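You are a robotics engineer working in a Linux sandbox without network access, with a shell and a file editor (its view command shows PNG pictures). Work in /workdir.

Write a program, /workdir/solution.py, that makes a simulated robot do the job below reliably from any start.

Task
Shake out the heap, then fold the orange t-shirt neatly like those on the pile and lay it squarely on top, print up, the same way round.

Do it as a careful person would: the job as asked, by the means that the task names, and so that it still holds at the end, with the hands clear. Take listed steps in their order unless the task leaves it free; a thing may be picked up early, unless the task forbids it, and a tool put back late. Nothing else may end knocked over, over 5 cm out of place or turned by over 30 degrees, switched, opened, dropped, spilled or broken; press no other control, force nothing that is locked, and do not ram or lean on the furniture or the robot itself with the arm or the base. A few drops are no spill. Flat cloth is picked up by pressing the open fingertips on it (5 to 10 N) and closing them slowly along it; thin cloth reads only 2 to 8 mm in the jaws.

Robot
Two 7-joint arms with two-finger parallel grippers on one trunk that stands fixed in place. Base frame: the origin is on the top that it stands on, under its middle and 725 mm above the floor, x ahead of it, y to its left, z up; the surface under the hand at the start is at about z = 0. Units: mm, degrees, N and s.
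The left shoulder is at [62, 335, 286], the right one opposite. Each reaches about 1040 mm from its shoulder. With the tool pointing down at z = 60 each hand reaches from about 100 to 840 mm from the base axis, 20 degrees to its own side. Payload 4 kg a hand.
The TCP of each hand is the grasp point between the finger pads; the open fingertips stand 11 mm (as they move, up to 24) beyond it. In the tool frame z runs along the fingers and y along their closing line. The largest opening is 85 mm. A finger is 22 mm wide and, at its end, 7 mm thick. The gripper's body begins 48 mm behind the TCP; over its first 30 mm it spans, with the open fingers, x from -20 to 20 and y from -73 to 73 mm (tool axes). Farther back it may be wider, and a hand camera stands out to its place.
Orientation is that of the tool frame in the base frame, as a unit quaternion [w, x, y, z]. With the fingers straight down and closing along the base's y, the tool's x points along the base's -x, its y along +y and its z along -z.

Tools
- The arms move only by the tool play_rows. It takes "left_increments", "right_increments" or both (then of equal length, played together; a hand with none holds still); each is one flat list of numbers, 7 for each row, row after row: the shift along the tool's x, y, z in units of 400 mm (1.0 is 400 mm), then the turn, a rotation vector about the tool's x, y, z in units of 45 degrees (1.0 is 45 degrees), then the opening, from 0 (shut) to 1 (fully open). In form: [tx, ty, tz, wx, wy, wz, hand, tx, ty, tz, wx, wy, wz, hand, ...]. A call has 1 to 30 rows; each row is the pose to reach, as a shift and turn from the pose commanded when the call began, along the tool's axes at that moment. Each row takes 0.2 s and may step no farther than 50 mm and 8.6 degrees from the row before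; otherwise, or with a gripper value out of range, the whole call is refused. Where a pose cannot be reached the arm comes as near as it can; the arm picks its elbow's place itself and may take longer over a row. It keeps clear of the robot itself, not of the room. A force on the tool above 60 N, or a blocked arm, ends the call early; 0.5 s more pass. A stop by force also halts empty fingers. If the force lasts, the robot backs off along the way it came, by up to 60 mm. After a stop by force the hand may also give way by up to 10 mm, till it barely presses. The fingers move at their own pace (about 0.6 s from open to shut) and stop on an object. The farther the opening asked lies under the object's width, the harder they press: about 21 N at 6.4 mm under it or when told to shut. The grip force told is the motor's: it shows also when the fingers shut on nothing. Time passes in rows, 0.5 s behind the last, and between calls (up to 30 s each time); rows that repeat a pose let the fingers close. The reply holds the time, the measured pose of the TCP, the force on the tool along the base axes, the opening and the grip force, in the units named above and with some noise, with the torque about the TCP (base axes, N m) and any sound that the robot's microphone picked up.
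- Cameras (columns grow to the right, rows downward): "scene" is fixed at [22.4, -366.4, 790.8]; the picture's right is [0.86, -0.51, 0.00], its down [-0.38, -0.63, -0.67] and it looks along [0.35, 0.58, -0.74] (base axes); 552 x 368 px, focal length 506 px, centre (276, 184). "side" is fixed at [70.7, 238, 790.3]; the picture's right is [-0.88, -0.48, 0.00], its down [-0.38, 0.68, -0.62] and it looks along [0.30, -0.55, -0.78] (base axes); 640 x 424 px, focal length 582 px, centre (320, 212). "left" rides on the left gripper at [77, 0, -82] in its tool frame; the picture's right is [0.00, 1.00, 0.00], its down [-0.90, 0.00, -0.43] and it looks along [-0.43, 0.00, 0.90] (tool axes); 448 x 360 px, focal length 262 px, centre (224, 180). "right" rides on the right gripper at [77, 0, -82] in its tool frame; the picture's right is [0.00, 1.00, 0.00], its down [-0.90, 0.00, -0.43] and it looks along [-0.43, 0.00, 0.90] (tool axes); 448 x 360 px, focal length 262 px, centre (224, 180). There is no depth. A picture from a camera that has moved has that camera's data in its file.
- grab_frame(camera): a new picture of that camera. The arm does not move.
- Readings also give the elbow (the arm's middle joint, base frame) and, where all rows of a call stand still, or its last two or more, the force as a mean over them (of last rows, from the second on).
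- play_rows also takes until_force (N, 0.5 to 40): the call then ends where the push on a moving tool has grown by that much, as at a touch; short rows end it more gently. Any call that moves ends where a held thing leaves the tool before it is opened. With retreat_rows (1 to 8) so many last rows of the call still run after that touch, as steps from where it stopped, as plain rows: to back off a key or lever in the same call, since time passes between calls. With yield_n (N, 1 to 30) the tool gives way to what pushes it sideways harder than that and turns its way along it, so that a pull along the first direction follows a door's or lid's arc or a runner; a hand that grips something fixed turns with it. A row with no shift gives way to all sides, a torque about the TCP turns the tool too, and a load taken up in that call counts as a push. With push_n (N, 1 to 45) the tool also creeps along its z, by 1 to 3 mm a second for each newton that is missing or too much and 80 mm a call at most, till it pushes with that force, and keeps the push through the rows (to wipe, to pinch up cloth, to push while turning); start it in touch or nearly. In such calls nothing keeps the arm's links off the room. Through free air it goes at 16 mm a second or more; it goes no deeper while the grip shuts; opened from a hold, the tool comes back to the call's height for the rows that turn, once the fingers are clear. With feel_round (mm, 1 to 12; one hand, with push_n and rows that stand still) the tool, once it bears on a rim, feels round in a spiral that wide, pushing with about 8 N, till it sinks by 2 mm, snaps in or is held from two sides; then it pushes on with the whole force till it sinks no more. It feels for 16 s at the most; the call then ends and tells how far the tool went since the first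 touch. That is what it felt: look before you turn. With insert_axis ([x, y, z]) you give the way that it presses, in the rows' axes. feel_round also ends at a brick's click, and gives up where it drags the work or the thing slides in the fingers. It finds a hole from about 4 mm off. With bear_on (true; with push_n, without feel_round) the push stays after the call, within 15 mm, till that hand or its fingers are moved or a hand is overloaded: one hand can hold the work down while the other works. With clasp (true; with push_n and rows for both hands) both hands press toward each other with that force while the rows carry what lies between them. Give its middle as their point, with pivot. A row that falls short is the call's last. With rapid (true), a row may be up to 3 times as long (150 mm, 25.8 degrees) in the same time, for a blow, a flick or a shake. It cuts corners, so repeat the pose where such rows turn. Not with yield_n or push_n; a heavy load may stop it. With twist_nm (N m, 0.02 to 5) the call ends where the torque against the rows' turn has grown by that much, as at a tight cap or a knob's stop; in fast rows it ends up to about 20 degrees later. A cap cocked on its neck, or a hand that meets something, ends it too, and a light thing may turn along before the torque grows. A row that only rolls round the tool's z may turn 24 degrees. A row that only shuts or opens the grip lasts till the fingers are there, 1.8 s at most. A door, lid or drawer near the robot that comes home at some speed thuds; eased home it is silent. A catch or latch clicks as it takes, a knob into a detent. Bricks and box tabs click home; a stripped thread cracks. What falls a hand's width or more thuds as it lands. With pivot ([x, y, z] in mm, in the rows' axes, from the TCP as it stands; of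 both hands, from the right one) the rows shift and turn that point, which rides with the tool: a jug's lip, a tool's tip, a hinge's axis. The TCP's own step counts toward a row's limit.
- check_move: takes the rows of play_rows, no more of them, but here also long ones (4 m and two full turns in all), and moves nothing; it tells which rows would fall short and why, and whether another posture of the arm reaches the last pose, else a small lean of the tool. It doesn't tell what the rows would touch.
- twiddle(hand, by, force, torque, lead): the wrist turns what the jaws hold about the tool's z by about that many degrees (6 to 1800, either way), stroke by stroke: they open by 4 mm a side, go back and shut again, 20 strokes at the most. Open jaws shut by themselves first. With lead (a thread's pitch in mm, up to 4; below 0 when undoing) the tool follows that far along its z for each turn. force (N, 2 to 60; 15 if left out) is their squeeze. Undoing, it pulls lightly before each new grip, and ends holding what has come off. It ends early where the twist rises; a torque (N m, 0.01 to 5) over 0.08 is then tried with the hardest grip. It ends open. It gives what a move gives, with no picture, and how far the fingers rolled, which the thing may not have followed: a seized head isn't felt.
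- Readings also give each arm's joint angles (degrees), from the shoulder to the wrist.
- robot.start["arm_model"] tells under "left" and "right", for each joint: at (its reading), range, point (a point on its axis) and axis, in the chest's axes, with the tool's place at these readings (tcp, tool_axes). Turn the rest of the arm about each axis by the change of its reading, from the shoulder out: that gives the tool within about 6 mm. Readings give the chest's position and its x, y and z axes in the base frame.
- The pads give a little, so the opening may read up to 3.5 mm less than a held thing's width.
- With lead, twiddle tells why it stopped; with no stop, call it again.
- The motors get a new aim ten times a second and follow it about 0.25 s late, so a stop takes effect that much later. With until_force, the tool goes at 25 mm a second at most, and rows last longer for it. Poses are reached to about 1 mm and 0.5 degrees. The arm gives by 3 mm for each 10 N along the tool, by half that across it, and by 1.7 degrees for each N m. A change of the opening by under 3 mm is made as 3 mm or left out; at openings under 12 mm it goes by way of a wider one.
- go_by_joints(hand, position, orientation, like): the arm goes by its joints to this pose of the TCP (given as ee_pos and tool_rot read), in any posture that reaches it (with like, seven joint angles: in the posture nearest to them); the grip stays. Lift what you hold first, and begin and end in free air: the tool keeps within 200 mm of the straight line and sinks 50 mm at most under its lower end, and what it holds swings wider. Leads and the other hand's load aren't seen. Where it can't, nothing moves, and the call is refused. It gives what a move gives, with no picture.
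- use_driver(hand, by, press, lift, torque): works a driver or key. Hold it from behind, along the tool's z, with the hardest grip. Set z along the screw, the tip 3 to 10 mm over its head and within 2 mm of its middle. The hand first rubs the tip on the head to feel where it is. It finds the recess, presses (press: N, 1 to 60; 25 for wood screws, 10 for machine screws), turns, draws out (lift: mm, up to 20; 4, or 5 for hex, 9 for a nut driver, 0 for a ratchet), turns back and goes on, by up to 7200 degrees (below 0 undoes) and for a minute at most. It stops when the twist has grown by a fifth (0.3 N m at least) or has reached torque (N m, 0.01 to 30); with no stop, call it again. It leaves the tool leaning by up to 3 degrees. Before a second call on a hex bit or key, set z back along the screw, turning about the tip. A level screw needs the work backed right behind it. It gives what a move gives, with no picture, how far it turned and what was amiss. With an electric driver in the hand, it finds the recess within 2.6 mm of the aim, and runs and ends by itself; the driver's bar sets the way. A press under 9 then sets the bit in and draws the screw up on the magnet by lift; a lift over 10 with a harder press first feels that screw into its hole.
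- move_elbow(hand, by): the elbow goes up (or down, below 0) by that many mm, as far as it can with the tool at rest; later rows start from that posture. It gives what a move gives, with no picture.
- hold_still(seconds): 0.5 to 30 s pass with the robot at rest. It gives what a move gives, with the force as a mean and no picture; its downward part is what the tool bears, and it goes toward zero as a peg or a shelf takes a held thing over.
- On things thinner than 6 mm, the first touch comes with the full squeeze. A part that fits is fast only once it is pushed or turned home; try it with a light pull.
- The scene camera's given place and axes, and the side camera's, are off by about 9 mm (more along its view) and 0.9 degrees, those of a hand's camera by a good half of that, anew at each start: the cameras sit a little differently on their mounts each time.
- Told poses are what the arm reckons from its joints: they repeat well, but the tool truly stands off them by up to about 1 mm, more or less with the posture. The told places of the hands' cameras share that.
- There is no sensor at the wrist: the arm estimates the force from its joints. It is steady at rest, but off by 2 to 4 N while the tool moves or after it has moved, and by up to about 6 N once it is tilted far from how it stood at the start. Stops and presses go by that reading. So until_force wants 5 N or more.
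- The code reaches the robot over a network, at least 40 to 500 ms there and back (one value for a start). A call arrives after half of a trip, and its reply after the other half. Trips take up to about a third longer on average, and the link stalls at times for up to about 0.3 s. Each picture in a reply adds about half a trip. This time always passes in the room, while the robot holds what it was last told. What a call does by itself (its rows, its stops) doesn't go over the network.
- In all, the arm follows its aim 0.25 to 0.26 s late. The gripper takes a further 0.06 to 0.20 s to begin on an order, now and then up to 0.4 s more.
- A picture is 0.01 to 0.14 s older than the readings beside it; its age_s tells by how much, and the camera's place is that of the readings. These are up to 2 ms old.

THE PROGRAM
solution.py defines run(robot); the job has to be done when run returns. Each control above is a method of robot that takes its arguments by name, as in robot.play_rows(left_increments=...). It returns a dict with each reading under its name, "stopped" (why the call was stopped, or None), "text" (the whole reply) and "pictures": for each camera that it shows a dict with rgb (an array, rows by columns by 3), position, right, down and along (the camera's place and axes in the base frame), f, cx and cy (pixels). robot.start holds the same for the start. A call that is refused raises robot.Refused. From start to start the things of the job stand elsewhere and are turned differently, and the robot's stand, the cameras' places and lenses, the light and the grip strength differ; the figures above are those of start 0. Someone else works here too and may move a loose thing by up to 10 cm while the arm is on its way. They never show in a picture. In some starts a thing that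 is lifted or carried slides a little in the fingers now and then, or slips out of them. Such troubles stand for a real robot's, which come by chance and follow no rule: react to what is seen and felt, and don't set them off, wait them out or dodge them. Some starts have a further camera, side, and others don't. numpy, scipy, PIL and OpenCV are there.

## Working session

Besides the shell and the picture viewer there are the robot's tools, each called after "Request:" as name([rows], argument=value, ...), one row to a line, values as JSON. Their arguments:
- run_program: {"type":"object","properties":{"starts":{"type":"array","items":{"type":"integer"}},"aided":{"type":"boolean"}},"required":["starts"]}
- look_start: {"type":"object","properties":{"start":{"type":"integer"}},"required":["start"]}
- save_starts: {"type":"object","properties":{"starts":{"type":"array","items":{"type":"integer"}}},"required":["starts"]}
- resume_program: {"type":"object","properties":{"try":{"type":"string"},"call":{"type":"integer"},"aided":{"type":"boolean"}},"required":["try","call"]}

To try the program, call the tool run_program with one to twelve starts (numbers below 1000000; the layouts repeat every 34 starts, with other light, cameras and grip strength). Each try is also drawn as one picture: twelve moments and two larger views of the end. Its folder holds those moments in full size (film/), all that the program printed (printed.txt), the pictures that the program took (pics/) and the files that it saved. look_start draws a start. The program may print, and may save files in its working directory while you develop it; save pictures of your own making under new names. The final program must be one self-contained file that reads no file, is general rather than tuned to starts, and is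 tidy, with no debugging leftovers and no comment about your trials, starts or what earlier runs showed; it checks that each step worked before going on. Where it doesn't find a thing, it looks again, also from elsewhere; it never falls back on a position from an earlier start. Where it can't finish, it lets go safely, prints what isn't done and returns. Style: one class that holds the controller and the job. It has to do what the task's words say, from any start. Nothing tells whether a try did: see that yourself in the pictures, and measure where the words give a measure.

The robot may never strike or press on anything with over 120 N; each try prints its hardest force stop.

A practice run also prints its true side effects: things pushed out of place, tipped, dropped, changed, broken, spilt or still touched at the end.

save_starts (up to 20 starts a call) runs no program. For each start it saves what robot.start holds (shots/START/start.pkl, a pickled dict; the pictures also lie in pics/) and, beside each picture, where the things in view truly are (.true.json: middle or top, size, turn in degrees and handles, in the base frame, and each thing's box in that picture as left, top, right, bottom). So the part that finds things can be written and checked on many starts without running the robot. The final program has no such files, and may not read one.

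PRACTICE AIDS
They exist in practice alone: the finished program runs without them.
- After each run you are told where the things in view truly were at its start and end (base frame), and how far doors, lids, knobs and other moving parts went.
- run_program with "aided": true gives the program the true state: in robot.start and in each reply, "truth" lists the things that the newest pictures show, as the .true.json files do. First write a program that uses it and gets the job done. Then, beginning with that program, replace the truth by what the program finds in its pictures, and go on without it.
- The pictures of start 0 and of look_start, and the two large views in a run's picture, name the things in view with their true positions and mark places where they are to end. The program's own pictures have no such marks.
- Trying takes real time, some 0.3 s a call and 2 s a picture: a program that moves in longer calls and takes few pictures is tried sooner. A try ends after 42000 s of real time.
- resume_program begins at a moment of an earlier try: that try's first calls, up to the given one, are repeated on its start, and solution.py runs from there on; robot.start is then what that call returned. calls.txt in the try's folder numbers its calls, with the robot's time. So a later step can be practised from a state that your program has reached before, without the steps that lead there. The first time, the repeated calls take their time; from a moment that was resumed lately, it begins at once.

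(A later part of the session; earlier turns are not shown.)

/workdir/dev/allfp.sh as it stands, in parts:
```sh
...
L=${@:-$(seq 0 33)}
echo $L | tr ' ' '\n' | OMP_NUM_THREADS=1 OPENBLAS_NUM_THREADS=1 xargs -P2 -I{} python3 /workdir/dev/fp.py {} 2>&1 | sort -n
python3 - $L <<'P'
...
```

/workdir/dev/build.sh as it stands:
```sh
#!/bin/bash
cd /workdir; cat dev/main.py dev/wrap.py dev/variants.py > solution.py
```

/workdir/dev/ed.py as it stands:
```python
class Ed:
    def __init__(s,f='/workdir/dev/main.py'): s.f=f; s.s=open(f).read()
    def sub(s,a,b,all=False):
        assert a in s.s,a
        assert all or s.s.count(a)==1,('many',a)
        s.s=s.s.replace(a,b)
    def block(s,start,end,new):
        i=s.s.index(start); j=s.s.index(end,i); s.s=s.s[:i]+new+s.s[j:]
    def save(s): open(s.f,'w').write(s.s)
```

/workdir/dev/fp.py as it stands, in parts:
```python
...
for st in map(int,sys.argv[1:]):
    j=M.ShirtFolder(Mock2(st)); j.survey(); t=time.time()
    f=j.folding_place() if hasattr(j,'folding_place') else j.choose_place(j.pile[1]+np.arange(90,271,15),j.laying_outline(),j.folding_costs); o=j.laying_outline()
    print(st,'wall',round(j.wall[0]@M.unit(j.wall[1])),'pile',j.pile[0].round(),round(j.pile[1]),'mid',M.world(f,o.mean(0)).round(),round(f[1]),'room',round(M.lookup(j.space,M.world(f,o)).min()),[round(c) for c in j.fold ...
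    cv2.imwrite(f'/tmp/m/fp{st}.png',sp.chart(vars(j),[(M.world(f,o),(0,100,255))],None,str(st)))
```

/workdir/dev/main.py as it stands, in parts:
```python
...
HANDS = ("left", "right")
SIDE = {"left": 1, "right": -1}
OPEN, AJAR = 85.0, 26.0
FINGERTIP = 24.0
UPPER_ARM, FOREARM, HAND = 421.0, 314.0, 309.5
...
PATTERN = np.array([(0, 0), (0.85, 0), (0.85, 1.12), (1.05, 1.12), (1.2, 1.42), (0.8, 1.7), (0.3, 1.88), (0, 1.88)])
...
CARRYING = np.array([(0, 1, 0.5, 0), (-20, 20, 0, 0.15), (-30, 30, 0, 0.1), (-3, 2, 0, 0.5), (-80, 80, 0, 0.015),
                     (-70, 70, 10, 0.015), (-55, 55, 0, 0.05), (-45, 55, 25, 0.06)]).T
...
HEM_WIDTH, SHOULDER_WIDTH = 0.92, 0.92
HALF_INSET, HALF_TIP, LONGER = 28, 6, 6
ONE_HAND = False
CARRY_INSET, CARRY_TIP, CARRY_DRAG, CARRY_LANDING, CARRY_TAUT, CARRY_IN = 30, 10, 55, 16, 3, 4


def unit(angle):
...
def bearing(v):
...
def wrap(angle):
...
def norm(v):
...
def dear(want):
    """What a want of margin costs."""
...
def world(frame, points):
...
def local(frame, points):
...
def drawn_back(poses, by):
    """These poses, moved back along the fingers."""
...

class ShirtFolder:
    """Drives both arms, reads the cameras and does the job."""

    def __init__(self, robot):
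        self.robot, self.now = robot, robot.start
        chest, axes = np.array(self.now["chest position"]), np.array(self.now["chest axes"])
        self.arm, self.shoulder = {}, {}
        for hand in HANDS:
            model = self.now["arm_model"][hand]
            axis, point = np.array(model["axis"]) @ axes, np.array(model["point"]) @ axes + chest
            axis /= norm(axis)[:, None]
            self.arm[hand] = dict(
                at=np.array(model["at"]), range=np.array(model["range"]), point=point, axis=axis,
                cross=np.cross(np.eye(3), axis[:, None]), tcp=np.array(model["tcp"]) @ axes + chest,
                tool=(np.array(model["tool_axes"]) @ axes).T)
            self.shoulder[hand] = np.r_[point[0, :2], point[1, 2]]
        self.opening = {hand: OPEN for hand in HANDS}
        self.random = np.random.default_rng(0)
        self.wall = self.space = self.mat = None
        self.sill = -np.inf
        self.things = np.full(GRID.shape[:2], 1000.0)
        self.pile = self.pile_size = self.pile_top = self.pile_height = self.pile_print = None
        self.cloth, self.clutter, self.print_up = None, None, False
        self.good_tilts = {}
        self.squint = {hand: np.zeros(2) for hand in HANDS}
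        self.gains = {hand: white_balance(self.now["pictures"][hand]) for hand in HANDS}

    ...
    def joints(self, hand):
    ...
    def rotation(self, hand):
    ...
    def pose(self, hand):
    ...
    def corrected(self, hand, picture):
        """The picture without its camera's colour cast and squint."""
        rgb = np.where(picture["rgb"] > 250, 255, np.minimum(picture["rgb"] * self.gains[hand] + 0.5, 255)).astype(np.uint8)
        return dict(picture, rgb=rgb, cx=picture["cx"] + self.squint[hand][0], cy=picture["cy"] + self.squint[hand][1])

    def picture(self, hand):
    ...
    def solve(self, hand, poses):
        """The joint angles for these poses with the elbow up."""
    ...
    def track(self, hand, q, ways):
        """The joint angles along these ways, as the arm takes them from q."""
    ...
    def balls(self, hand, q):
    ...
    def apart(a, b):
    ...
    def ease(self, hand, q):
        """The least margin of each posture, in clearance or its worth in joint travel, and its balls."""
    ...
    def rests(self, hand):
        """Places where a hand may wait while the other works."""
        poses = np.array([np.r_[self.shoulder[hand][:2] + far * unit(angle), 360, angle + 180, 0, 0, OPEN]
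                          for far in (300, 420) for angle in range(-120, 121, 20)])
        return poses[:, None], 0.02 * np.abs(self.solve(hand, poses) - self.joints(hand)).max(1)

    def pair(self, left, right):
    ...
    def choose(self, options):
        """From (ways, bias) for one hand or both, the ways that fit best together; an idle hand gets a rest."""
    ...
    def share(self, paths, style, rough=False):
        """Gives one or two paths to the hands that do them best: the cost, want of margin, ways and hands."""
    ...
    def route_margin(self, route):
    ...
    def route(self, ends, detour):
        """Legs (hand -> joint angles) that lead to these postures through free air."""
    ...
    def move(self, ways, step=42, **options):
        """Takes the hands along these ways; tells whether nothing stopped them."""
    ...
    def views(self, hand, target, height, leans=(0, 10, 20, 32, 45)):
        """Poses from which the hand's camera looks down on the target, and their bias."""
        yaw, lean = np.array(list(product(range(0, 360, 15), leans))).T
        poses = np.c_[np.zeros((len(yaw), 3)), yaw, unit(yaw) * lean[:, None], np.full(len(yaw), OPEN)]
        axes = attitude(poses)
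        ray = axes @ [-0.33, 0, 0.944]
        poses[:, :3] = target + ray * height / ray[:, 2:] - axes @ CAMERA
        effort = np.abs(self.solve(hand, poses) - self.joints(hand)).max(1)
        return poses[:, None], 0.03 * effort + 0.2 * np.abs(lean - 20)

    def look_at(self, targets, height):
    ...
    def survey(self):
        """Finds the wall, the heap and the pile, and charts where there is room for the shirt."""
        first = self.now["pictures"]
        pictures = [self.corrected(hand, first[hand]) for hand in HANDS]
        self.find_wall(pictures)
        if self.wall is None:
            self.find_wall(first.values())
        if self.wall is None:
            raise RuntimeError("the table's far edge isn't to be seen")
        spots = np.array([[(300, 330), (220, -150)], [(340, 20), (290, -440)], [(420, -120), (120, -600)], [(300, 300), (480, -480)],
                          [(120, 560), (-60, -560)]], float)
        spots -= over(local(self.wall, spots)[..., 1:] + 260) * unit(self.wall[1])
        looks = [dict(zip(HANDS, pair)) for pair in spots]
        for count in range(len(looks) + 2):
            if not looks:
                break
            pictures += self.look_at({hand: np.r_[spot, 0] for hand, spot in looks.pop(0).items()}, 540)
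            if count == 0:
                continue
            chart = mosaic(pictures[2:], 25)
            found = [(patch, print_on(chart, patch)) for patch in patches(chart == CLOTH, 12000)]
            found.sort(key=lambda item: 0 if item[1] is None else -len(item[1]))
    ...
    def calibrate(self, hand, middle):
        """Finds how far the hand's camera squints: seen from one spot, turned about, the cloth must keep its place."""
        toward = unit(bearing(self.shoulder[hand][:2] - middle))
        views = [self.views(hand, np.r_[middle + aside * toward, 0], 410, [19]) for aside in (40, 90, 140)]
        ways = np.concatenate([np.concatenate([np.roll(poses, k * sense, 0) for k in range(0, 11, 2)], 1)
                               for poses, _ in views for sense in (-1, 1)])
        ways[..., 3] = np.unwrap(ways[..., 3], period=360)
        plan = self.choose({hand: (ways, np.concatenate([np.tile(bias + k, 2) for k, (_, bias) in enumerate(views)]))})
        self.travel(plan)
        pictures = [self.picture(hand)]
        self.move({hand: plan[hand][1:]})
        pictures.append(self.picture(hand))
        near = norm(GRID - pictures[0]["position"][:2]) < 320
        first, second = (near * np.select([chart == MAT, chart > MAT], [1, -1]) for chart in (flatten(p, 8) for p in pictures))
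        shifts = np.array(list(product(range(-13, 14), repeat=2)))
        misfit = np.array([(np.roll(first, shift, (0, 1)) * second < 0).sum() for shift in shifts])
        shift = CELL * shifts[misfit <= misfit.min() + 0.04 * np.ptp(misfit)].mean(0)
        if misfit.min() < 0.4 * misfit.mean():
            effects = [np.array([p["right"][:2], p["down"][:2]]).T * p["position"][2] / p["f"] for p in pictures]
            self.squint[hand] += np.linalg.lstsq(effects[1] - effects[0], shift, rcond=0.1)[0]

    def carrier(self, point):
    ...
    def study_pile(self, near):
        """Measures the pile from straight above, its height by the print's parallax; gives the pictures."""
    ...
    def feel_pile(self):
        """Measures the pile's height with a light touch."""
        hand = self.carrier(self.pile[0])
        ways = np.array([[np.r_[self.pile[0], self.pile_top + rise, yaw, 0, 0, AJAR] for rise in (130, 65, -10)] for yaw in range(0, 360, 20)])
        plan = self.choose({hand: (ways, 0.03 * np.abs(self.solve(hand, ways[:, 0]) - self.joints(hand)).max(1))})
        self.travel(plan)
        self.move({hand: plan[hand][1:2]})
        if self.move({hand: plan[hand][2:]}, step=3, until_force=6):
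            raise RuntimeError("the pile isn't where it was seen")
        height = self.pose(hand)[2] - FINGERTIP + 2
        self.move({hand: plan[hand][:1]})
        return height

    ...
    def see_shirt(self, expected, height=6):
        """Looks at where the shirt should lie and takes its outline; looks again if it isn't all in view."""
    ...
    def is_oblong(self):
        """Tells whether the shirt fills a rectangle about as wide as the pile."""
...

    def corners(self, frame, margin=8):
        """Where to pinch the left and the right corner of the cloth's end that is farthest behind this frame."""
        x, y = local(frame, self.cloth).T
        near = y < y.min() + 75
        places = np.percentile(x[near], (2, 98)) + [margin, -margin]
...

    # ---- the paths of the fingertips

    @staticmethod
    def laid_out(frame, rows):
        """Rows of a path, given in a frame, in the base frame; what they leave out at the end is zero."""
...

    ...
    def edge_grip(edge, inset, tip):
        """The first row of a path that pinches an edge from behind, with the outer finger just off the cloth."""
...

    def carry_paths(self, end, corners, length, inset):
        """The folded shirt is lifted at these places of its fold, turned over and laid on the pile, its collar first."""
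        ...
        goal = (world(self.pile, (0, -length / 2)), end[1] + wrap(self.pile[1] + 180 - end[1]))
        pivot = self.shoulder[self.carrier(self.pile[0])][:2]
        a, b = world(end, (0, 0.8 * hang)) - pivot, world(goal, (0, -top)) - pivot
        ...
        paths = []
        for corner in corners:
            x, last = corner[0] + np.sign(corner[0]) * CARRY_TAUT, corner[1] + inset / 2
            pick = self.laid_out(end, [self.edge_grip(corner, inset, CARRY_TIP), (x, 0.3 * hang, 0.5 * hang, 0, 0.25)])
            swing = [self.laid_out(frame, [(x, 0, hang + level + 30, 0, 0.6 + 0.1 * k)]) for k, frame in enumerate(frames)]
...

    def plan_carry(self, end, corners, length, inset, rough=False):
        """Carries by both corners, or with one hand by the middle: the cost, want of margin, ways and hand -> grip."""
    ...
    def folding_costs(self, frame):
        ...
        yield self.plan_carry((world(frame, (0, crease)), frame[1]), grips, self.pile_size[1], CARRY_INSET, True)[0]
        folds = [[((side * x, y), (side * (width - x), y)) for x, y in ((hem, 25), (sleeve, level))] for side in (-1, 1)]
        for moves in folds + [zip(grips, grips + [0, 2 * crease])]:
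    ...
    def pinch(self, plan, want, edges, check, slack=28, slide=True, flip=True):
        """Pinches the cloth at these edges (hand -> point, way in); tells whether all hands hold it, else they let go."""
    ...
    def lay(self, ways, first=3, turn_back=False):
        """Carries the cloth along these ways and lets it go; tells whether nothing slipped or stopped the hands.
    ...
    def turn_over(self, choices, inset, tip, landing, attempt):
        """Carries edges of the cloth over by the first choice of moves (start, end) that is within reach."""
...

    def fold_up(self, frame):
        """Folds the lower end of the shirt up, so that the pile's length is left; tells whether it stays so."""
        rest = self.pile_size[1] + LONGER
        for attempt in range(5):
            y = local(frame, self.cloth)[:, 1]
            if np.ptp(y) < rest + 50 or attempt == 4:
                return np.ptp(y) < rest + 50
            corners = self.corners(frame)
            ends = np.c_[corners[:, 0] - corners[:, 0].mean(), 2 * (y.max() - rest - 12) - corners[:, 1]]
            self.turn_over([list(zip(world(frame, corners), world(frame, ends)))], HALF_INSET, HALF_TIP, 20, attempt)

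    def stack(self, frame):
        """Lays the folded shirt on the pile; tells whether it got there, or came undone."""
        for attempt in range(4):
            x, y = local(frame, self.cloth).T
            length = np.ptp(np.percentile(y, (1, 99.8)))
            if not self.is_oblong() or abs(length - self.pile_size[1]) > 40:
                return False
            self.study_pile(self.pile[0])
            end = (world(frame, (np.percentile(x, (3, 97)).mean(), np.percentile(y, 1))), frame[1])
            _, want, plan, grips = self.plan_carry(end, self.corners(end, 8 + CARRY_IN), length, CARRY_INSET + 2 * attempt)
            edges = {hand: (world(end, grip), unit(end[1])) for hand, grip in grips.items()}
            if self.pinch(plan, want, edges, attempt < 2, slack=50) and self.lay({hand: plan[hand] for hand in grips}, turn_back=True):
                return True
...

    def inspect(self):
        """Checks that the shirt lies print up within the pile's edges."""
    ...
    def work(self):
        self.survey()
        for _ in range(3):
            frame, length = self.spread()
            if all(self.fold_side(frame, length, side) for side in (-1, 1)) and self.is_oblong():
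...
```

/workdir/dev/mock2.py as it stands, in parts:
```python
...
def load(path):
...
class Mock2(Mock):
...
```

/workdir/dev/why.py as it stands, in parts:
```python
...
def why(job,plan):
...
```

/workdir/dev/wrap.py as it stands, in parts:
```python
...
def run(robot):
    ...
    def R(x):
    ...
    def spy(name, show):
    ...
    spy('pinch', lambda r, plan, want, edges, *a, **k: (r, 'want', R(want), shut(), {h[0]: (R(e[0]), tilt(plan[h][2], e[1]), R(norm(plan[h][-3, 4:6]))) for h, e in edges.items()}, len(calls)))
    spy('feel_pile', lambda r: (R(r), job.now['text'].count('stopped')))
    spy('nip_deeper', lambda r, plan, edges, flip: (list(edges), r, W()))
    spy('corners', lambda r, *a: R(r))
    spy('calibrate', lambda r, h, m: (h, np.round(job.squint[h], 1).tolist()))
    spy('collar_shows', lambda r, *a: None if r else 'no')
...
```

View /tmp/a.jpg

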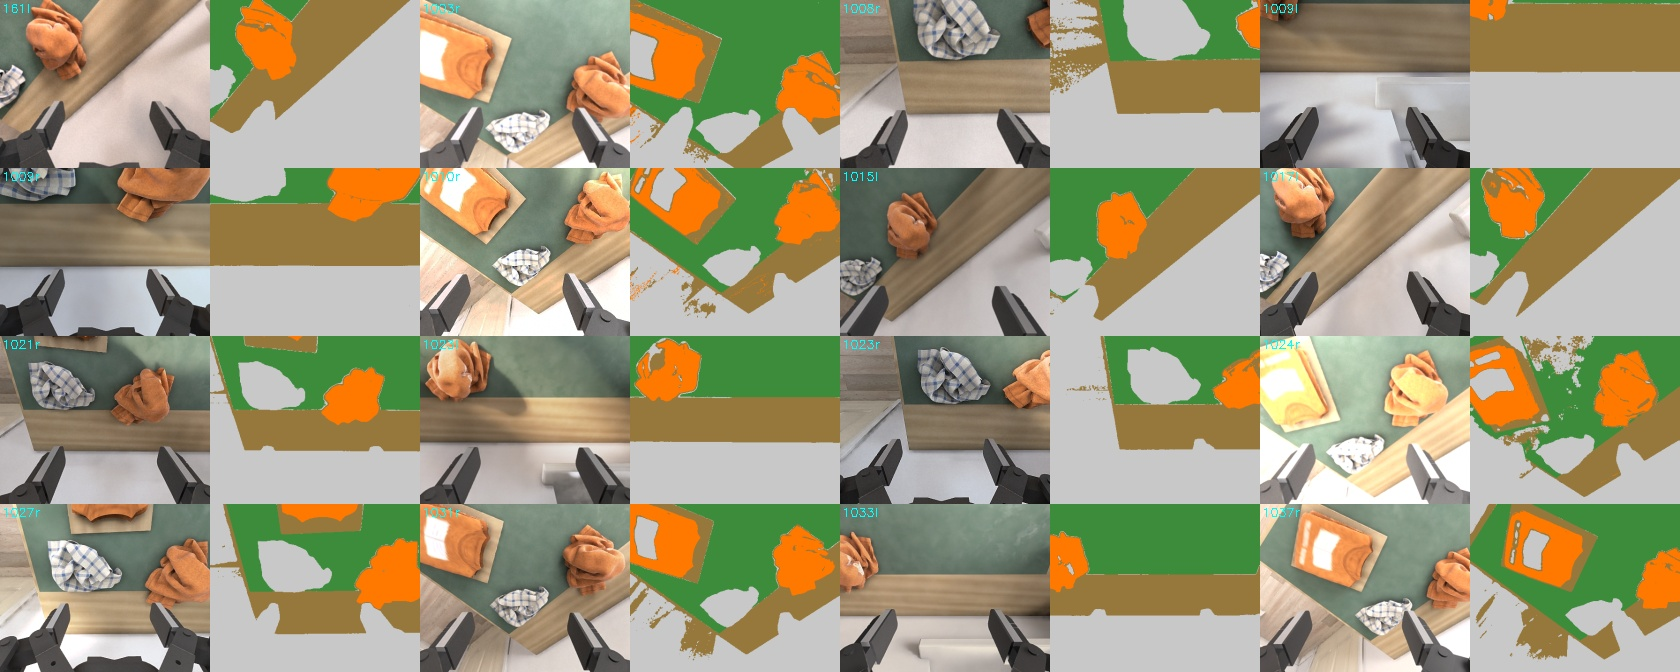

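```bash
cd /workdir; python3 - <<'E'
import sys; sys.path.insert(0,'dev')
from ed import Ed
e=Ed('dev/main.py')
e.sub('''        rgb = np.where(picture["rgb"] > 250, 255, np.minimum(picture["rgb"] * self.gains[hand] + 0.5, 255)).astype(np.uint8)
''','''        curves = [np.interp(picture["rgb"][..., k], (0, 160, 255), (0, 160 * gain, 255)) for k, gain in enumerate(self.gains[hand])]
        rgb = np.dstack(curves).round().astype(np.uint8)
''')
e.save()
E
cat dev/why.py; cat > /tmp/r.py <<'E'
import sys,glob,pickle,types; sys.path.insert(0,'/workdir/dev')
import main as M, numpy as np
np.set_printoptions(precision=0,suppress=True,linewidth=160)
d='/workdir/runs/016_start138'; calls=pickle.load(open(d+'/calls.pkl','rb'))
j=M.ShirtFolder(types.SimpleNamespace(start=pickle.load(open('/workdir/shots/2/start.pkl','rb'))))
vars(j).update(pickle.load(open(d+'/state24.pkl','rb')))
for n,k,r in calls[-7:]:
    j.now=r; print(n,[(j.joints(h),j.pose(h)[:6],j.ease(h,j.joints(h))[0].round()) for h in M.HANDS],j.apart(*[j.balls(h,j.joints(h)) for h in M.HANDS]).round())
def travel(plan):
    ends={h:j.solve(h,w[0]) for h,w in plan.items()}; print(ends,[j.ease(h,q)[0].round() for h,q in ends.items()],j.apart(*[j.balls(h,ends[h]) for h in M.HANDS]))
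    for r in ([ends],[{'left':ends['left']},{'right':ends['right']}],[{'right':ends['right']},{'left':ends['left']}]): print(j.route_margin(r))
    try: r=j.route(ends,False); print(r,j.route_margin(r))
    except Exception as e: print(e)
    raise SystemExit
j.travel=travel
j.calibrate('right',np.array([325.,45]))
E
python3 /tmp/r.py
```

```text
import sys; sys.path.insert(0,'/workdir/dev')
from main import *
import main, mock2
def parts(job,hand,q):
    balls=job.balls(hand,q); x,y,z=np.moveaxis(balls,-1,0); along,wall=np.moveaxis(-local(job.wall,balls[...,:2]),-1,0)
    P={'wall':wall-RADII-(2*np.abs(q[...,2:3])+3*over(35-np.abs(q[...,5:6])))*ELBOW_SHARE,'sill':np.sqrt(over(wall-62)**2+over(np.abs(z-185)-20)**2+over(job.sill-along)**2)-RADII,
       'foot':np.sqrt(over(np.abs(x+25)-65)**2+y**2+over(z-100)**2)-32-RADII,'mast':np.hypot(np.hypot(x+.3*over(z-110),y),over(z-900))-22-RADII}
    for side,s in job.shoulder.items():
        g=np.minimum(np.hypot(norm(balls[...,:2]-s[:2]),over(z-s[2]))-55,norm(balls-s)-78)-RADII
        if side==hand: g[...,11:]=999
        P['base'+side[0]]=g
    P['table']=z+15-RADII; P['things']=np.hypot(lookup(job.things,balls[...,:2]),over(z-45))+15-RADII; P['table'][...,0]=P['things'][...,0]=999
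    low,high=job.arm[hand]['range'].T; P['joint']=np.minimum(q-low,high-q)*[3,3,3,7,3,4,3]; P['stretch']=2*(q[...,3:4]-12); P['wrist']=14+np.abs(q[...,5:6])
    return P
def why(job,plan):
    out=[]; B={}
    for h,w in plan.items():
        poses=between(w,120,30); q=job.track(h,job.solve(h,w[0]),poses); B[h]=job.balls(h,q)
        for k,v in parts(job,h,q).items():
            if v.min()<21:
                i,j=np.unravel_index(v.argmin(),v.shape); out.append(f'{h[0]}:{k}{j}@{norm(w[:,:3]-poses[i,:3]).argmin()}/{len(w)}={v.min():.0f}')
        m=norm(job.chain(h,q)[0]-poses[:,:3]).max(); jp=np.abs(np.diff(q,axis=0)).max(initial=0)
        if m>4: out.append(f'{h[0]}:miss{m:.0f}')
        if jp>57: out.append(f'{h[0]}:jump{jp:.0f}')
    a=job.apart(*[job.rate(h,w[None],np.zeros(1))[3][0] for h,w in plan.items()]); t=np.arange(len(a))/2
    if a.min()<21: out.append(f'apart@{t[a.argmin()]:.1f}={a.min():.0f}')
    return ' '.join(out)
play_rows [(array([ 83.,  -9.,  -5., 108.,  33., 109., -39.]), array([219., 233., 428., 134., -33., -30.]), np.float64(31.0)), (array([  4.,   4.,  -7., 103., -53.,  46., -26.]), array([512., -61., 425., 135., -27., -45.]), np.float64(60.0))] 268.0
play_rows [(array([ 55.,  34.,  -4., 138., -38.,  24.,  25.]), array([ 98.,  98.,  34., 134.,  21.,  -1.]), np.float64(24.0)), (array([ 28.,  32.,  10., 130., -30.,  16., -37.]), array([ 376., -193.,   35.,  134.,   -3.,   -4.]), np.float64(30.0))] 217.0
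play_rows [(array([ 59.,  15.,   5., 131., -24.,  49.,   9.]), array([112.,  99., 139., 135.,  21.,  -1.]), np.float64(63.0)), (array([ 41.,  16.,  25., 124., -15.,  38., -51.]), array([ 374., -196.,  144.,  134.,   -3.,   -4.]), np.float64(52.0))] 210.0
play_rows [(array([ 52., -12.,  11., 120.,  -5.,  54.,  22.]), array([276., 111., 307., 120.,  -9.,  16.]), np.float64(68.0)), (array([17., 14., 23., 81., -6., 86.,  6.]), array([ 479., -329.,  361.,  180.,   -0.,   -0.]), np.float64(100.0))] 342.0
go_by_joints [(array([ 39., -12.,   1., 120.,  -9.,  55.,  26.]), array([275., 113., 307., 120.,  -9.,  16.]), np.float64(69.0)), (array([17., 14., 23., 81., -6., 86.,  6.]), array([ 479., -329.,  361.,  180.,   -0.,    0.]), np.float64(100.0))] 344.0
go_by_joints [(array([ 39., -12.,   1., 120.,  -9.,  55.,  26.]), array([275., 112., 307., 120.,  -9.,  16.]), np.float64(69.0)), (array([ 2., 15.,  3., 79., -1., 86.,  1.]), array([ 480., -330.,  360.,  180.,    0.,    0.]), np.float64(100.0))] 345.0
play_rows [(array([  42.,   25.,  -27.,   81.,   18.,   95., -160.]), array([299.,  30., 308., -90.,  -0., -19.]), np.float64(46.0)), (array([ 2., 15.,  3., 79., -1., 86.,  1.]), array([ 480., -330.,  360.,  180.,    0.,   -0.]), np.float64(100.0))] 173.0
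{'left': array([-120.,   -2.,    0.,   98.,   -0.,   83.,    0.]), 'right': array([ 45.,  -1.,   0., 111., -12.,  54.,  36.])} [np.float64(80.0), np.float64(68.0)] 313.4394872903609
-207.8941532083069
-207.8941532083069
-207.8941532083069
the arms find no clear way
```

```bash
cd /workdir; for d in runs/015_* runs/013_*; do echo -n "${d##*_start}: "; grep -E "study_pile|feel_pile" $d/log.txt | sed -E 's/.*study_pile \(\[\[[^]]*\], [0-9-]*\], \[[^]]*\], ([0-9-]*).*/\1/; s/.*feel_pile \(([0-9]*).*/f\1/' | tr '\n' ' '; done; echo; diff <(grep -A26 "def study_pile" dev/main_015.py) <(grep -A26 "def study_pile" dev/main.py); python3 - <<'E'
import pickle
s=pickle.load(open('/workdir/shots/0/start.pkl','rb')); print(s['arm_model']['left']['range'])
E
```

```text
11: 35 36 f50 12: 36 32 f45 16: 37 36 f46 18: 30 27 f43 2: 58 60 f42 58 20: 41 40 f47 24: 52 50 f47 25: 41 41 f41 28: 47 42 f41 29: 48 47 f49 33: 43 44 f50 8: 52 51 f48 10: 46 44 12: 32 33 13: 38 38 40 17: 27 29 26: 32 33 27: 50 53 30: 45 44 31: 36 38 33: 41 4: 37 38 6: 41 42 8: 50 
[[-175.0, 175.0], [-126.0, 126.0], [-175.0, 175.0], [2.0, 145.0], [-175.0, 175.0], [-117.0, 117.0], [-175.0, 175.0]]
```

```bash
cd /workdir; python3 - <<'E'
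import cv2,glob,numpy as np
ims=[]
for s in (143,137):
    fs=sorted(glob.glob(f'runs/016_start{s}/film/*')); print([f.split('/')[-1] for f in fs])
E
tail -22 runs/016_start143/calls.txt | tr '\n' ';'; tail -9 runs/016_start143/log.txt | cut -c1-200
```

```text
['00_0s.png', '01_22s.png', '02_42s.png', '03_98s.png', '04_123s.png', '05_151s.png', '06_175s.png', '07_214s.png', '08_251s.png', '09_296s.png', '10_346s.png', '11_393s.png']
['00_0s.png', '01_20s.png', '02_37s.png', '03_88s.png', '04_115s.png', '05_138s.png', '06_156s.png', '07_193s.png', '08_241s.png', '09_284s.png', '10_334s.png', '11_380s.png']
116 328.3 s grab_frame;117 330.1 s play_rows;118 330.6 s grab_frame;119 339.5 s play_rows;120 345.9 s go_by_joints;121 347.7 s go_by_joints;122 349.4 s play_rows;123 350.6 s play_rows;124 351.0 s grab_frame;125 351.6 s grab_frame;126 353.2 s play_rows;127 356.2 s play_rows;128 363.5 s play_rows;129 368.0 s play_rows;130 371.1 s play_rows;131 375.6 s play_rows;132 383.4 s play_rows;133 385.5 s play_rows;134 388.9 s play_rows;135 390.4 s go_by_joints;136 392.1 s go_by_joints;137 392.5 s grab_frame;[3912 330.1] study_pile ([[217, -166], 3], [187, 229], 49, 'T', False)
[3912 330.1] corners [[-76, 2], [75, -1]]
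[3962 345.9] swing ('left', True, 3)
[3967 347.7] swing ('right', True, 2)
[4114 356.2] pinch (True, 'want', 3, [(7.2, 30), (6.5, 27)], {'l': ([261, 282], 'l-11p5', 31), 'r': ([412, 277], 'l-13p15', 29)}, 91)
[4616 371.1] route (['r', 'l', 'lr'], 10)
[4664 390.4] swing ('left', True, 7)
[4667 392.1] swing ('right', True, 1)
[4668 392.1] end  None
```

```bash
cd /workdir; python3 - <<'E'
import sys; sys.path.insert(0,'dev')
from ed import Ed
e=Ed('dev/main.py')
e.sub('''            raise RuntimeError("the table's far edge isn't to be seen")
''','''            raise RuntimeError("the table's far edge isn't to be seen")
        for hand in HANDS:
            if local(self.wall, self.shoulder[hand][:2])[1] > -UPPER_ARM + 100:
                # So near to the wall, an arm can't swing past it.
                self.arm[hand]["range"][0, 0] = -SIDE[hand] * self.wall[1]
''')
e.sub('''        return poses[:, None], 0.02 * np.abs(self.solve(hand, poses) - self.joints(hand)).max(1)
''','''        effort = np.abs(self.solve(hand, poses) - self.joints(hand))
        return poses[:, None], 0.015 * (effort.max(1) + effort[:, 0])
''')
e.block('''        hand = self.carrier(self.pile[0])
        ways = np.array([[np.r_[self.pile[0], self.pile_top + rise''','''        self.travel(plan)
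        self.move({hand: plan[hand][1:2]})''','''        hand = self.carrier(self.pile[0])
        spots = world(self.pile, list(product((-45, 0, 45), (-60, 0, 50))))
        ways = np.array([[np.r_[spot, self.pile_top + rise, yaw, pitch * unit(yaw), AJAR] for rise in (110, 45, -35)]
                         for spot in spots for yaw in range(0, 360, 30) for pitch in (-22, 0, 22)])
        ways = drawn_back(ways, FINGERTIP)
        effort = np.abs(self.solve(hand, ways[:, 0]) - self.joints(hand)).max(1)
        plan = self.choose({hand: (ways, 0.03 * effort + 0.2 * norm(ways[:, 0, 4:6]) + 0.02 * norm(ways[:, 0, :2] - self.pile[0]))})
''')
e.sub('''        height = self.pose(hand)[2] - FINGERTIP + 2
''','''        height = drawn_back(self.pose(hand), -FINGERTIP)[2] + 2 - 11 * abs(self.rotation(hand).as_matrix()[2, 0])
''')
# corners as a function of points
e.block('''    def corners(self, frame, margin=8):''','''    # ---- the paths of the fingertips''','')
e.sub('''class ShirtFolder:''','''def corners(frame, cloth, margins):
    """Where to pinch the end of the cloth that is farthest behind this frame, so far from its left and right side."""
    x, y = local(frame, cloth).T
    places = np.percentile(x[y < y.min() + 75], (2, 98)) + np.multiply(margins, (1, -1))
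    return np.array([(at, y[np.abs(x - at) < 6].min()) for at in places])


class ShirtFolder:''')
e.block('''    def carry_paths(self''','''        pivot = self.shoulder''','''    def carry_paths(self, end, grips, length, inset, angle):
        """The folded shirt is lifted at one end, turned over and laid on the pile, the other end first.

        The angle tells which end is held: 0 is the collar's, 180 the fold's.
        """
        hang, top, level = length - grips[:, 1].mean() - inset / 2, length + (CARRY_DRAG if abs(angle) > 90 else FOLD_DRAG), self.pile_height
        goal = (self.pile[0] + length / 2 * unit(self.pile[1] - angle), end[1] + wrap(self.pile[1] - angle - end[1]))
''')
e.sub('''        for corner in corners:
            x, last = corner[0] + np.sign(corner[0]) * CARRY_TAUT, corner[1] + inset / 2
            pick = self.laid_out(end, [self.edge_grip(corner, inset, CARRY_TIP)''','''        for grip in grips:
            x, last = grip[0] + np.sign(grip[0]) * CARRY_TAUT, grip[1] + inset / 2
            pick = self.laid_out(end, [self.edge_grip(grip, inset, CARRY_TIP)''')
e.block('''    def plan_carry(self''','''        folds = [[((side * x''','''    def plan_carry(self, frame, cloth, inset, rough=False):
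        """The best way to carry the folded shirt to the pile: the cost, want of margin, ways and the edges to pinch."""
        low, high = np.percentile(local(frame, cloth), (2, 98), axis=0)
        middle, slant = world(frame, (low + high) / 2), bearing((high - low)[::-1])
        best = (np.inf,)
        for angle, margins, extra in HOLDS:
            angle = angle[0] + angle[1] * slant
            if extra >= best[0]:
                break
            outward = unit(frame[1] + angle)
            reach = np.percentile((cloth - middle) @ outward, 99.5)
            end = (middle + reach * outward, frame[1] + angle + 180)
            x, y = local(end, cloth).T
            grips = corners(end, cloth, margins) if margins else np.array([(0, y[np.abs(x) < 6].min())])
            paths = self.carry_paths(end, grips, 2 * reach, inset + (DEEPER if abs(angle) < 90 else 0), angle)
            _, want, plan, hands = self.share(paths, CARRYING, rough)
            edges = {hand: (world(end, grip), -outward) for hand, grip in zip(hands, grips)}
            best = min(best, (dear(want) + extra, want, plan, edges), key=lambda item: item[0])
            self.tried = getattr(self, "tried", [])[-12:] + [(round(angle), margins, round(want))]
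        return best

    def folding_costs(self, frame):
        """Step by step, what it costs the arms to lay a shirt on this frame, to fold it and to stack it."""
        (hem, _), (sleeve, level), (_, length) = PATTERN[[1, 4, -1]] * self.pile_size
        width, crease = HEM_WIDTH * self.pile_size[0], length / 2
        grips = np.array([(-1, 0), (1, 0)]) * (width / 2 - 10)
        packet = np.stack(np.meshgrid(np.linspace(-width / 2, width / 2, 30), np.linspace(crease, length - 8, 30)), -1)
        yield self.plan_carry(frame, world(frame, packet.reshape(-1, 2)), CARRY_INSET, True)[0]
''')
e.block('''    def fold_up(self, frame):''','''    def inspect(self):''','''    def fold_up(self, frame):
        """Folds the hem up to the shoulders; tells whether it stays there."""
        for attempt in range(5):
            y = local(frame, self.cloth)[:, 1]
            if np.ptp(y) < self.pile_size[1] + 50 or attempt == 4:
                return np.ptp(y) < self.pile_size[1] + 50
            starts = corners(frame, self.cloth, 8)
            ends = np.c_[starts[:, 0] - starts[:, 0].mean(), [y.max() - HEM_SHORT] * 2]
            self.turn_over([list(zip(world(frame, starts), world(frame, ends)))], HALF_INSET, HALF_TIP, 20, attempt)

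    def stack(self, frame):
        """Lays the folded shirt on the pile; tells whether it got there, or came undone."""
        for attempt in range(4):
            if not self.is_oblong() or abs(np.ptp(local(frame, self.cloth)[:, 1]) - self.pile_size[1]) > 40:
                return False
            self.study_pile(self.pile[0])
            _, want, plan, edges = self.plan_carry(frame, self.cloth, CARRY_INSET + 2 * attempt)
            if self.pinch(plan, want, edges, attempt < 2, slack=50) and self.lay({hand: plan[hand] for hand in edges}, turn_back=True):
                return True
            self.see_shirt(self.cloth, 12)
        return False

''')
e.sub('''HALF_INSET, HALF_TIP, LONGER = 28, 6, 6
ONE_HAND = False
CARRY_INSET, CARRY_TIP, CARRY_DRAG, CARRY_LANDING, CARRY_TAUT, CARRY_IN = 30, 10, 55, 16, 3, 4
''','''HALF_INSET, HALF_TIP, HEM_SHORT = 28, 6, 30
HOLDS = [((0, 0), (12, 12), 0), ((180, 0), (12, 12), 15), ((180, 0), (45, 12), 20), ((180, 0), (12, 45), 20), ((180, -1), None, 60), ((-180, 1), None, 60)]
CARRY_INSET, DEEPER, CARRY_TIP, CARRY_DRAG, FOLD_DRAG, CARRY_LANDING, CARRY_TAUT = 30, 8, 10, 55, 25, 16, 3
''')
e.save()
w=Ed('dev/wrap.py')
w.sub("    spy('corners', lambda r, *a: R(r))\n","    spy('plan_carry', lambda r, f, c, i, rough=False: None if rough else (R(r[0]), job.tried[-4:], 'size', R(np.ptp(local(f, c), axis=0))))\n")
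w.save()
E
cat > dev/hold.py <<'E'
# how feasible is each hold at the pile alone (packet at a handy place): hold.py layouts
import sys,os,time; sys.path.insert(0,'/workdir/dev')
from mock2 import *
import main as M
from why import why
for st in map(int,sys.argv[1:]):
    j=M.ShirtFolder(Mock2(st)); j.survey(); out=[]
    for ang,mg in eval(os.environ.get('H','[(0,(12,12)),(0,(45,12)),(180,(12,12)),(180,(12,45))]')):
        end=(j.pile[0]+[250,300],j.pile[1]-ang); grips=np.array([(-87+mg[0],4),(87-mg[1],4)])
        paths=[p[-5:] for p in j.carry_paths(end,grips,218,34,ang)]
        for p in paths: p[0,6]=0
        c,w,plan,h=j.share(paths,M.CARRYING); out.append(f'{ang}{mg}={w:.0f}'+(' '+why(j,plan) if w>8 and os.environ.get('WHY') else ''))
    print(st,j.pile[0].round(),round(j.pile[1]),' | '.join(out),flush=True)
E
export OMP_NUM_THREADS=1; (WHY=1 timeout 500 python3 dev/hold.py 1 22 5 0 25 &  WHY=1 timeout 500 python3 dev/hold.py 3 15 7 32 8; wait)
```

```text
1 [ 145. -539.] 356 0(12, 12)=34 l:baser5@2/9=-12 l:stretch0@0/9=-6 l:miss10 | 0(45, 12)=24 l:baser5@2/9=-2 l:stretch0@4/9=-2 | 180(12, 12)=8 l:baser1@8/9=14 l:stretch0@8/9=13 l:miss24 | 180(12, 45)=0
3 [ 102. -515.] 358 0(12, 12)=27 l:baser5@1/9=4 l:stretch0@3/9=13 apart@7.0=-5 | 0(45, 12)=18 l:baser8@0/9=14 l:stretch0@6/9=14 apart@6.0=4 | 180(12, 12)=5 | 180(12, 45)=8
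15 [ 157. -632.] 19 0(12, 12)=0 | 0(45, 12)=0 | 180(12, 12)=0 | 180(12, 45)=0
22 [ 158. -576.] 358 0(12, 12)=16 l:baser5@2/9=6 l:stretch0@4/9=7 | 0(45, 12)=5 | 180(12, 12)=0 | 180(12, 45)=0
5 [ 223. -155.] 358 0(12, 12)=0 | 0(45, 12)=0 | 180(12, 12)=0 | 180(12, 45)=0
7 [ 222. -158.] 3 0(12, 12)=3 | 0(45, 12)=3 | 180(12, 12)=0 | 180(12, 45)=0
0 [ 352. -416.] 61 0(12, 12)=0 | 0(45, 12)=0 | 180(12, 12)=0 | 180(12, 45)=0
32 [ 357. -380.] 49 0(12, 12)=0 | 0(45, 12)=0 | 180(12, 12)=0 | 180(12, 45)=0
8 [ 379. -514.] 57 0(12, 12)=0 | 0(45, 12)=0 | 180(12, 12)=0 | 180(12, 45)=0
25 [ 323. -459.] 67 0(12, 12)=0 | 0(45, 12)=0 | 180(12, 12)=0 | 180(12, 45)=0
```

```bash
cd /workdir; python3 - <<'E'
import sys; sys.path.insert(0,'dev')
from ed import Ed
e=Ed('dev/main.py')
e.block('HOLDS = [','CARRY_INSET,','''# Ways to hold the folded shirt: at which end (0 is the collar's), how far from its sides (None: one hand), at what cost.
HOLDS = [(0, (12, 12), 0), (180, (12, 12), 14), (180, (12, 42), 18), (180, (42, 12), 18), (140, None, 60), (-140, None, 60)]
''')
e.sub('''        low, high = np.percentile(local(frame, cloth), (2, 98), axis=0)
        middle, slant = world(frame, (low + high) / 2), bearing((high - low)[::-1])
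        best = (np.inf,)
        for angle, margins, extra in HOLDS:
            angle = angle[0] + angle[1] * slant
            if extra >= best[0]:
''','''        middle = world(frame, np.percentile(local(frame, cloth), (2, 98), axis=0).mean(0))
        best = (np.inf,)
        for angle, margins, extra in self.usable_holds:
            extra -= self.usable_holds[0][2]
            if extra >= best[0]:
''')
e.sub('''    def plan_carry(self''','''    def try_holds(self):
        """Finds the first ways to hold the folded shirt by which the arms can lay it on the pile."""
        for angle, margins, extra in HOLDS:
            inward = np.array([(1, 0), (-1, 0)])
            grips = inward * (np.c_[list(margins)] - HEM_WIDTH * self.pile_size[0] / 2) if margins else np.zeros((1, 2))
            paths = self.carry_paths((self.pile[0], self.pile[1] - angle), grips, self.pile_size[1], CARRY_INSET, angle)
            if len(self.usable_holds) < 2 and self.share([path[-5:] for path in paths], CARRYING)[1] < 13:
                self.usable_holds.append((angle, margins, extra))
        if not self.usable_holds:
            raise RuntimeError("the pile is out of the arms' reach")

    def plan_carry(self''')
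e.sub('''        self.good_tilts = {}
''','''        self.good_tilts, self.usable_holds = {}, []
''')
e.sub('''        self.survey()
        for _''','''        self.survey()
        self.try_holds()
        for _''')
e.save()
w=Ed('dev/wrap.py')
w.sub("    spy('feel_pile'","    spy('try_holds', lambda r: job.usable_holds)\n    spy('feel_pile'")
w.save()
f=Ed('dev/fp.py')
f.sub("j.survey(); t=time.time()","j.survey(); t=time.time(); j.try_holds(); t1=time.time()-t")
f.sub("round(time.time()-t),'s'","round(t1),round(time.time()-t),'s',[h[:2] for h in j.usable_holds],j.tried[-2:]")
f.save()
E
cat dev/allfp.sh; timeout 570 dev/allfp.sh 1 3 7 0 2 25 32 8 22 12
```

```text
#!/bin/bash
L=${@:-$(seq 0 33)}
echo $L | tr ' ' '\n' | OMP_NUM_THREADS=1 OPENBLAS_NUM_THREADS=1 xargs -P2 -I{} python3 /workdir/dev/fp.py {} 2>&1 | sort -n
python3 - $L <<'P'
import sys,cv2,numpy as np
T=[cv2.resize(cv2.imread(f'/tmp/m/fp{s}.png'),None,fx=.6,fy=.6,interpolation=cv2.INTER_AREA) for s in sys.argv[1:]]
while len(T)%6: T.append(T[0]*0)
cv2.imwrite('/tmp/a.png',np.vstack([np.hstack(T[i:i+6]) for i in range(0,len(T),6)]))
P
0 wall 505 pile [ 352. -416.] 61 mid [268. -35.] 294 room 25 [0, 0, 0, 1, 1] 3 72 s [(0, (12, 12)), (180, (12, 12))] [(0, (12, 12), 0), (0, (12, 12), 0)]
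1 wall 706 pile [ 145. -539.] 356 mid [325. -45.] 596 room 56 [5, 0, 0, 1, 1] 14 27 s [(180, (12, 42)), (140, None)] [(180, (12, 42), 0), (180, (12, 42), 4)]
2 wall 509 pile [ 346. -417.] 48 mid [282. -33.] 297 room 24 [0, 0, 1, 2, 0] 2 81 s [(0, (12, 12)), (180, (12, 12))] [(0, (12, 12), 0), (0, (12, 12), 0)]
3 wall 703 pile [ 102. -515.] 358 mid [303. -22.] 507 room 56 [122, 0, 0, 0, 0] 11 271 s [(180, (12, 12)), (180, (12, 42))] [(180, (12, 12), 39), (180, (12, 42), 32)]
7 wall 759 pile [ 222. -158.] 3 mid [362. 297.] 81 room 36 [15, 0, 0, 0, 0] 5 94 s [(0, (12, 12)), (180, (12, 12))] [(0, (12, 12), 185), (180, (12, 12), 1)]
8 wall 458 pile [ 379. -514.] 57 mid [ 237. -147.] 238 room 15 [14, 0, 0, 0, 1] 1 121 s [(0, (12, 12)), (180, (12, 12))] [(0, (12, 12), 19), (180, (12, 12), 0)]
12 wall 557 pile [ 453. -491.] 58 mid [340. -75.] 223 room 45 [2, 0, 0, 2, 1] 1 10 s [(0, (12, 12)), (180, (12, 12))] [(0, (12, 12), 0), (0, (12, 12), 2)]
22 wall 705 pile [ 158. -576.] 358 mid [325. -45.] 628 room 72 [0, 0, 3, 1, 0] 5 23 s [(180, (12, 12)), (180, (12, 42))] [(180, (12, 12), 0), (180, (12, 12), 0)]
25 wall 506 pile [ 323. -459.] 67 mid [318. -94.] 282 room 8 [21, 0, 2, 1, 6] 2 109 s [(0, (12, 12)), (180, (12, 12))] [(0, (12, 12), 11), (180, (12, 12), 116)]
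32 wall 506 pile [ 357. -380.] 49 mid [276.  -9.] 298 room 13 [0, 0, 0, 1, 2] 3 76 s [(0, (12, 12)), (180, (12, 12))] [(0, (12, 12), 0), (0, (12, 12), 0)]
```

```bash
cd /workdir; cat > /tmp/r.py <<'E'
import sys,os,time; sys.path.insert(0,'/workdir/dev')
from mock2 import *
import main as M
from why import why
for st,c,hs in eval(sys.argv[1]):
    j=M.ShirtFolder(Mock2(st)); j.survey(); j.try_holds(); H=j.usable_holds
    for h in hs:
        f=(np.array(c)-M.world((0,h),(0,215)),h)
        P=M.world(f,np.stack(np.meshgrid(np.linspace(-87,87,30),np.linspace(215,422,30)),-1).reshape(-1,2))
        j.usable_holds=H[:1]; r=j.plan_carry(f,P,30,True); r2=j.plan_carry(f,P,30); print(st,h,round(r[1]),round(r2[1]),why(j,r2[2]),flush=True)
E
export OMP_NUM_THREADS=1; (timeout 400 python3 /tmp/r.py "[(3,(330,-45),(120,180,235,265))]" & timeout 400 python3 /tmp/r.py "[(7,(362,297),(90,)),(7,(400,150),(150,200,)),(25,(300,-50),(165,290))]"; wait)
```

```text
7 90 205 207 l:miss10 r:basel4@1/15=-59 r:baser1@9/15=-79 r:joint5@14/15=-82 r:stretch0@4/15=-8 r:miss210 r:jump59 apart@11.0=-57
7 150 1 0 
3 120 42 36 l:wall10@6/15=20 l:baser5@12/15=-14 l:joint3@14/15=21 l:stretch0@14/15=-14 l:miss6 r:wrist0@2/15=20 apart@2.0=21
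3 180 38 36 l:baser5@12/15=-14 l:joint3@14/15=21 l:stretch0@14/15=-14
7 200 37 28 r:baser4@9/15=16 r:joint3@12/15=17 r:miss10 apart@0.0=-6
25 165 45 25 l:foot5@2/15=20 l:baser7@10/15=19 l:joint6@8/15=17 l:stretch0@6/15=19 l:wrist0@10/15=16 l:miss11 l:jump60 r:foot2@2/15=3 r:joint3@2/15=4 r:wrist0@2/15=20 apart@2.0=-3
3 235 38 23 l:things5@12/15=19 l:wrist0@3/15=20 l:miss12 l:jump60 r:miss5 apart@4.0=-1
25 290 1 14 l:baser4@10/15=17 l:stretch0@8/15=11 l:miss17
3 265 32 26 l:baser9@14/15=16 l:things2@12/15=16 l:stretch0@8/15=20 apart@3.0=-5
```

View /tmp/a.png

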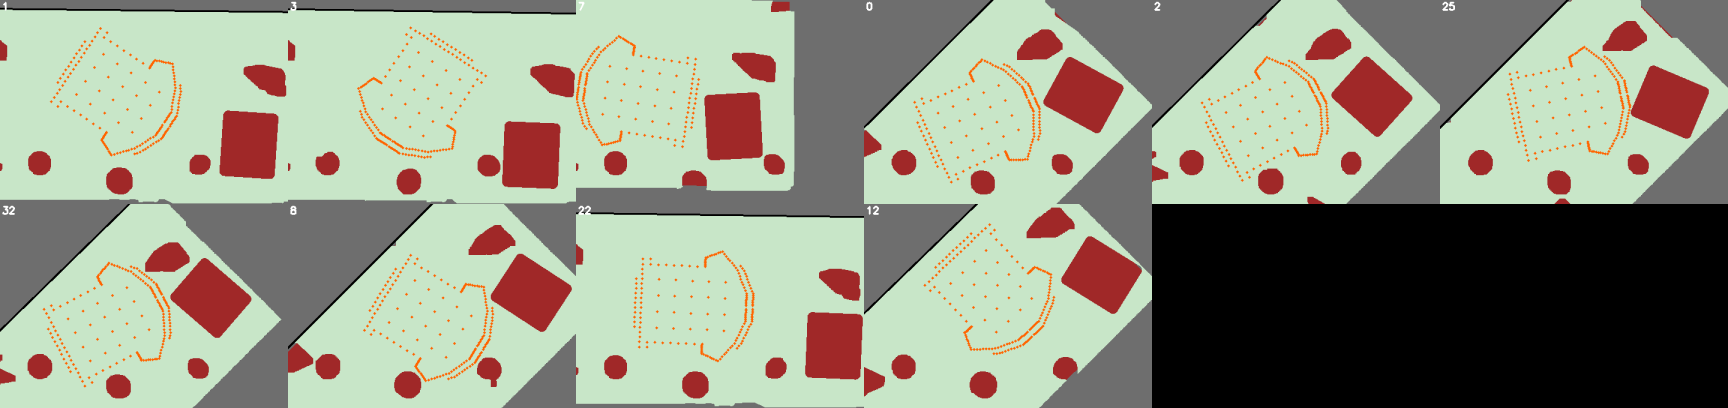

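```bash
cd /workdir; cat > /tmp/r.py <<'E'
import sys,os,time; sys.path.insert(0,'/workdir/dev')
from mock2 import *
import main as M
from why import why
np.set_printoptions(precision=0,suppress=True,linewidth=160)
j=M.ShirtFolder(Mock2(3)); j.survey()
for mg in ((12,12),(12,42),(42,12)):
    grips=np.array([(-87+mg[0],4),(87-mg[1],4)])
    paths=[p[-5:] for p in j.carry_paths((j.pile[0],j.pile[1]-180),grips,218,30,180)]
    c,w,plan,h=j.share(paths,M.CARRYING); print(mg,round(w),h,why(j,plan))
    for hand in M.HANDS:
        way=plan[hand]; q=j.track(hand,j.solve(hand,way[0]),way); print(hand,way[2,:6],way[-3,:6],q[2],q[-3])
E
OMP_NUM_THREADS=1 python3 /tmp/r.py
```

```text
(12, 12) 8 ('left', 'right') l:baser11@6/9=19 l:things2@6/9=14 l:stretch0@6/9=18 apart@2.0=17
left [ 274. -578.  261.  462.   38.   78.] [  24. -574.   74.  462.   42.   45.] [ 61.  81.   0.  23. -97.  56.  67.] [ 80.  86.  12.  21. -79.  54.  35.]
right [ 249. -453.  269.  454.  -64.  -28.] [  -4. -440.   75.  454.  -56.  -20.] [-110.   22.   -2.  141.  -45.   81.   57.] [-138.   53.   14.  121.  -19.   69.   83.]
(12, 42) 8 ('left', 'right') l:baser11@6/9=16 l:things2@6/9=14 l:stretch0@6/9=14 apart@2.0=17
left [ 274. -578.  263.  468.   38.   75.] [  24. -574.   74.  468.   41.   44.] [ 61.  81.   1.  19. -90.  56.  54.] [ 80.  86.  11.  19. -76.  54.  27.]
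right [ 246. -480.  267.  448.  -71.  -21.] [  -2. -462.   80.  448.  -43.    2.] [-115.   27.   -3.  142.  -48.   80.   62.] [-147.   38.   13.  135.  -30.   54.   96.]
(42, 12) 7 ('left', 'right') l:baser5@8/9=15 l:stretch0@2/9=15
left [ 277. -549.  262.  466.   45.   72.] [  25. -546.   76.  466.   41.   36.] [ 58.  81.   0.  20. -90.  63.  52.] [ 80.  84.  14.  20. -72.  61.  22.]
right [ 248. -454.  265.  454.  -71.  -34.] [  -4. -432.   76.  454.  -55.    2.] [-111.   34.   -2.  140.  -45.   83.   63.] [-154.   48.   14.  129.  -25.   62.  106.]
```

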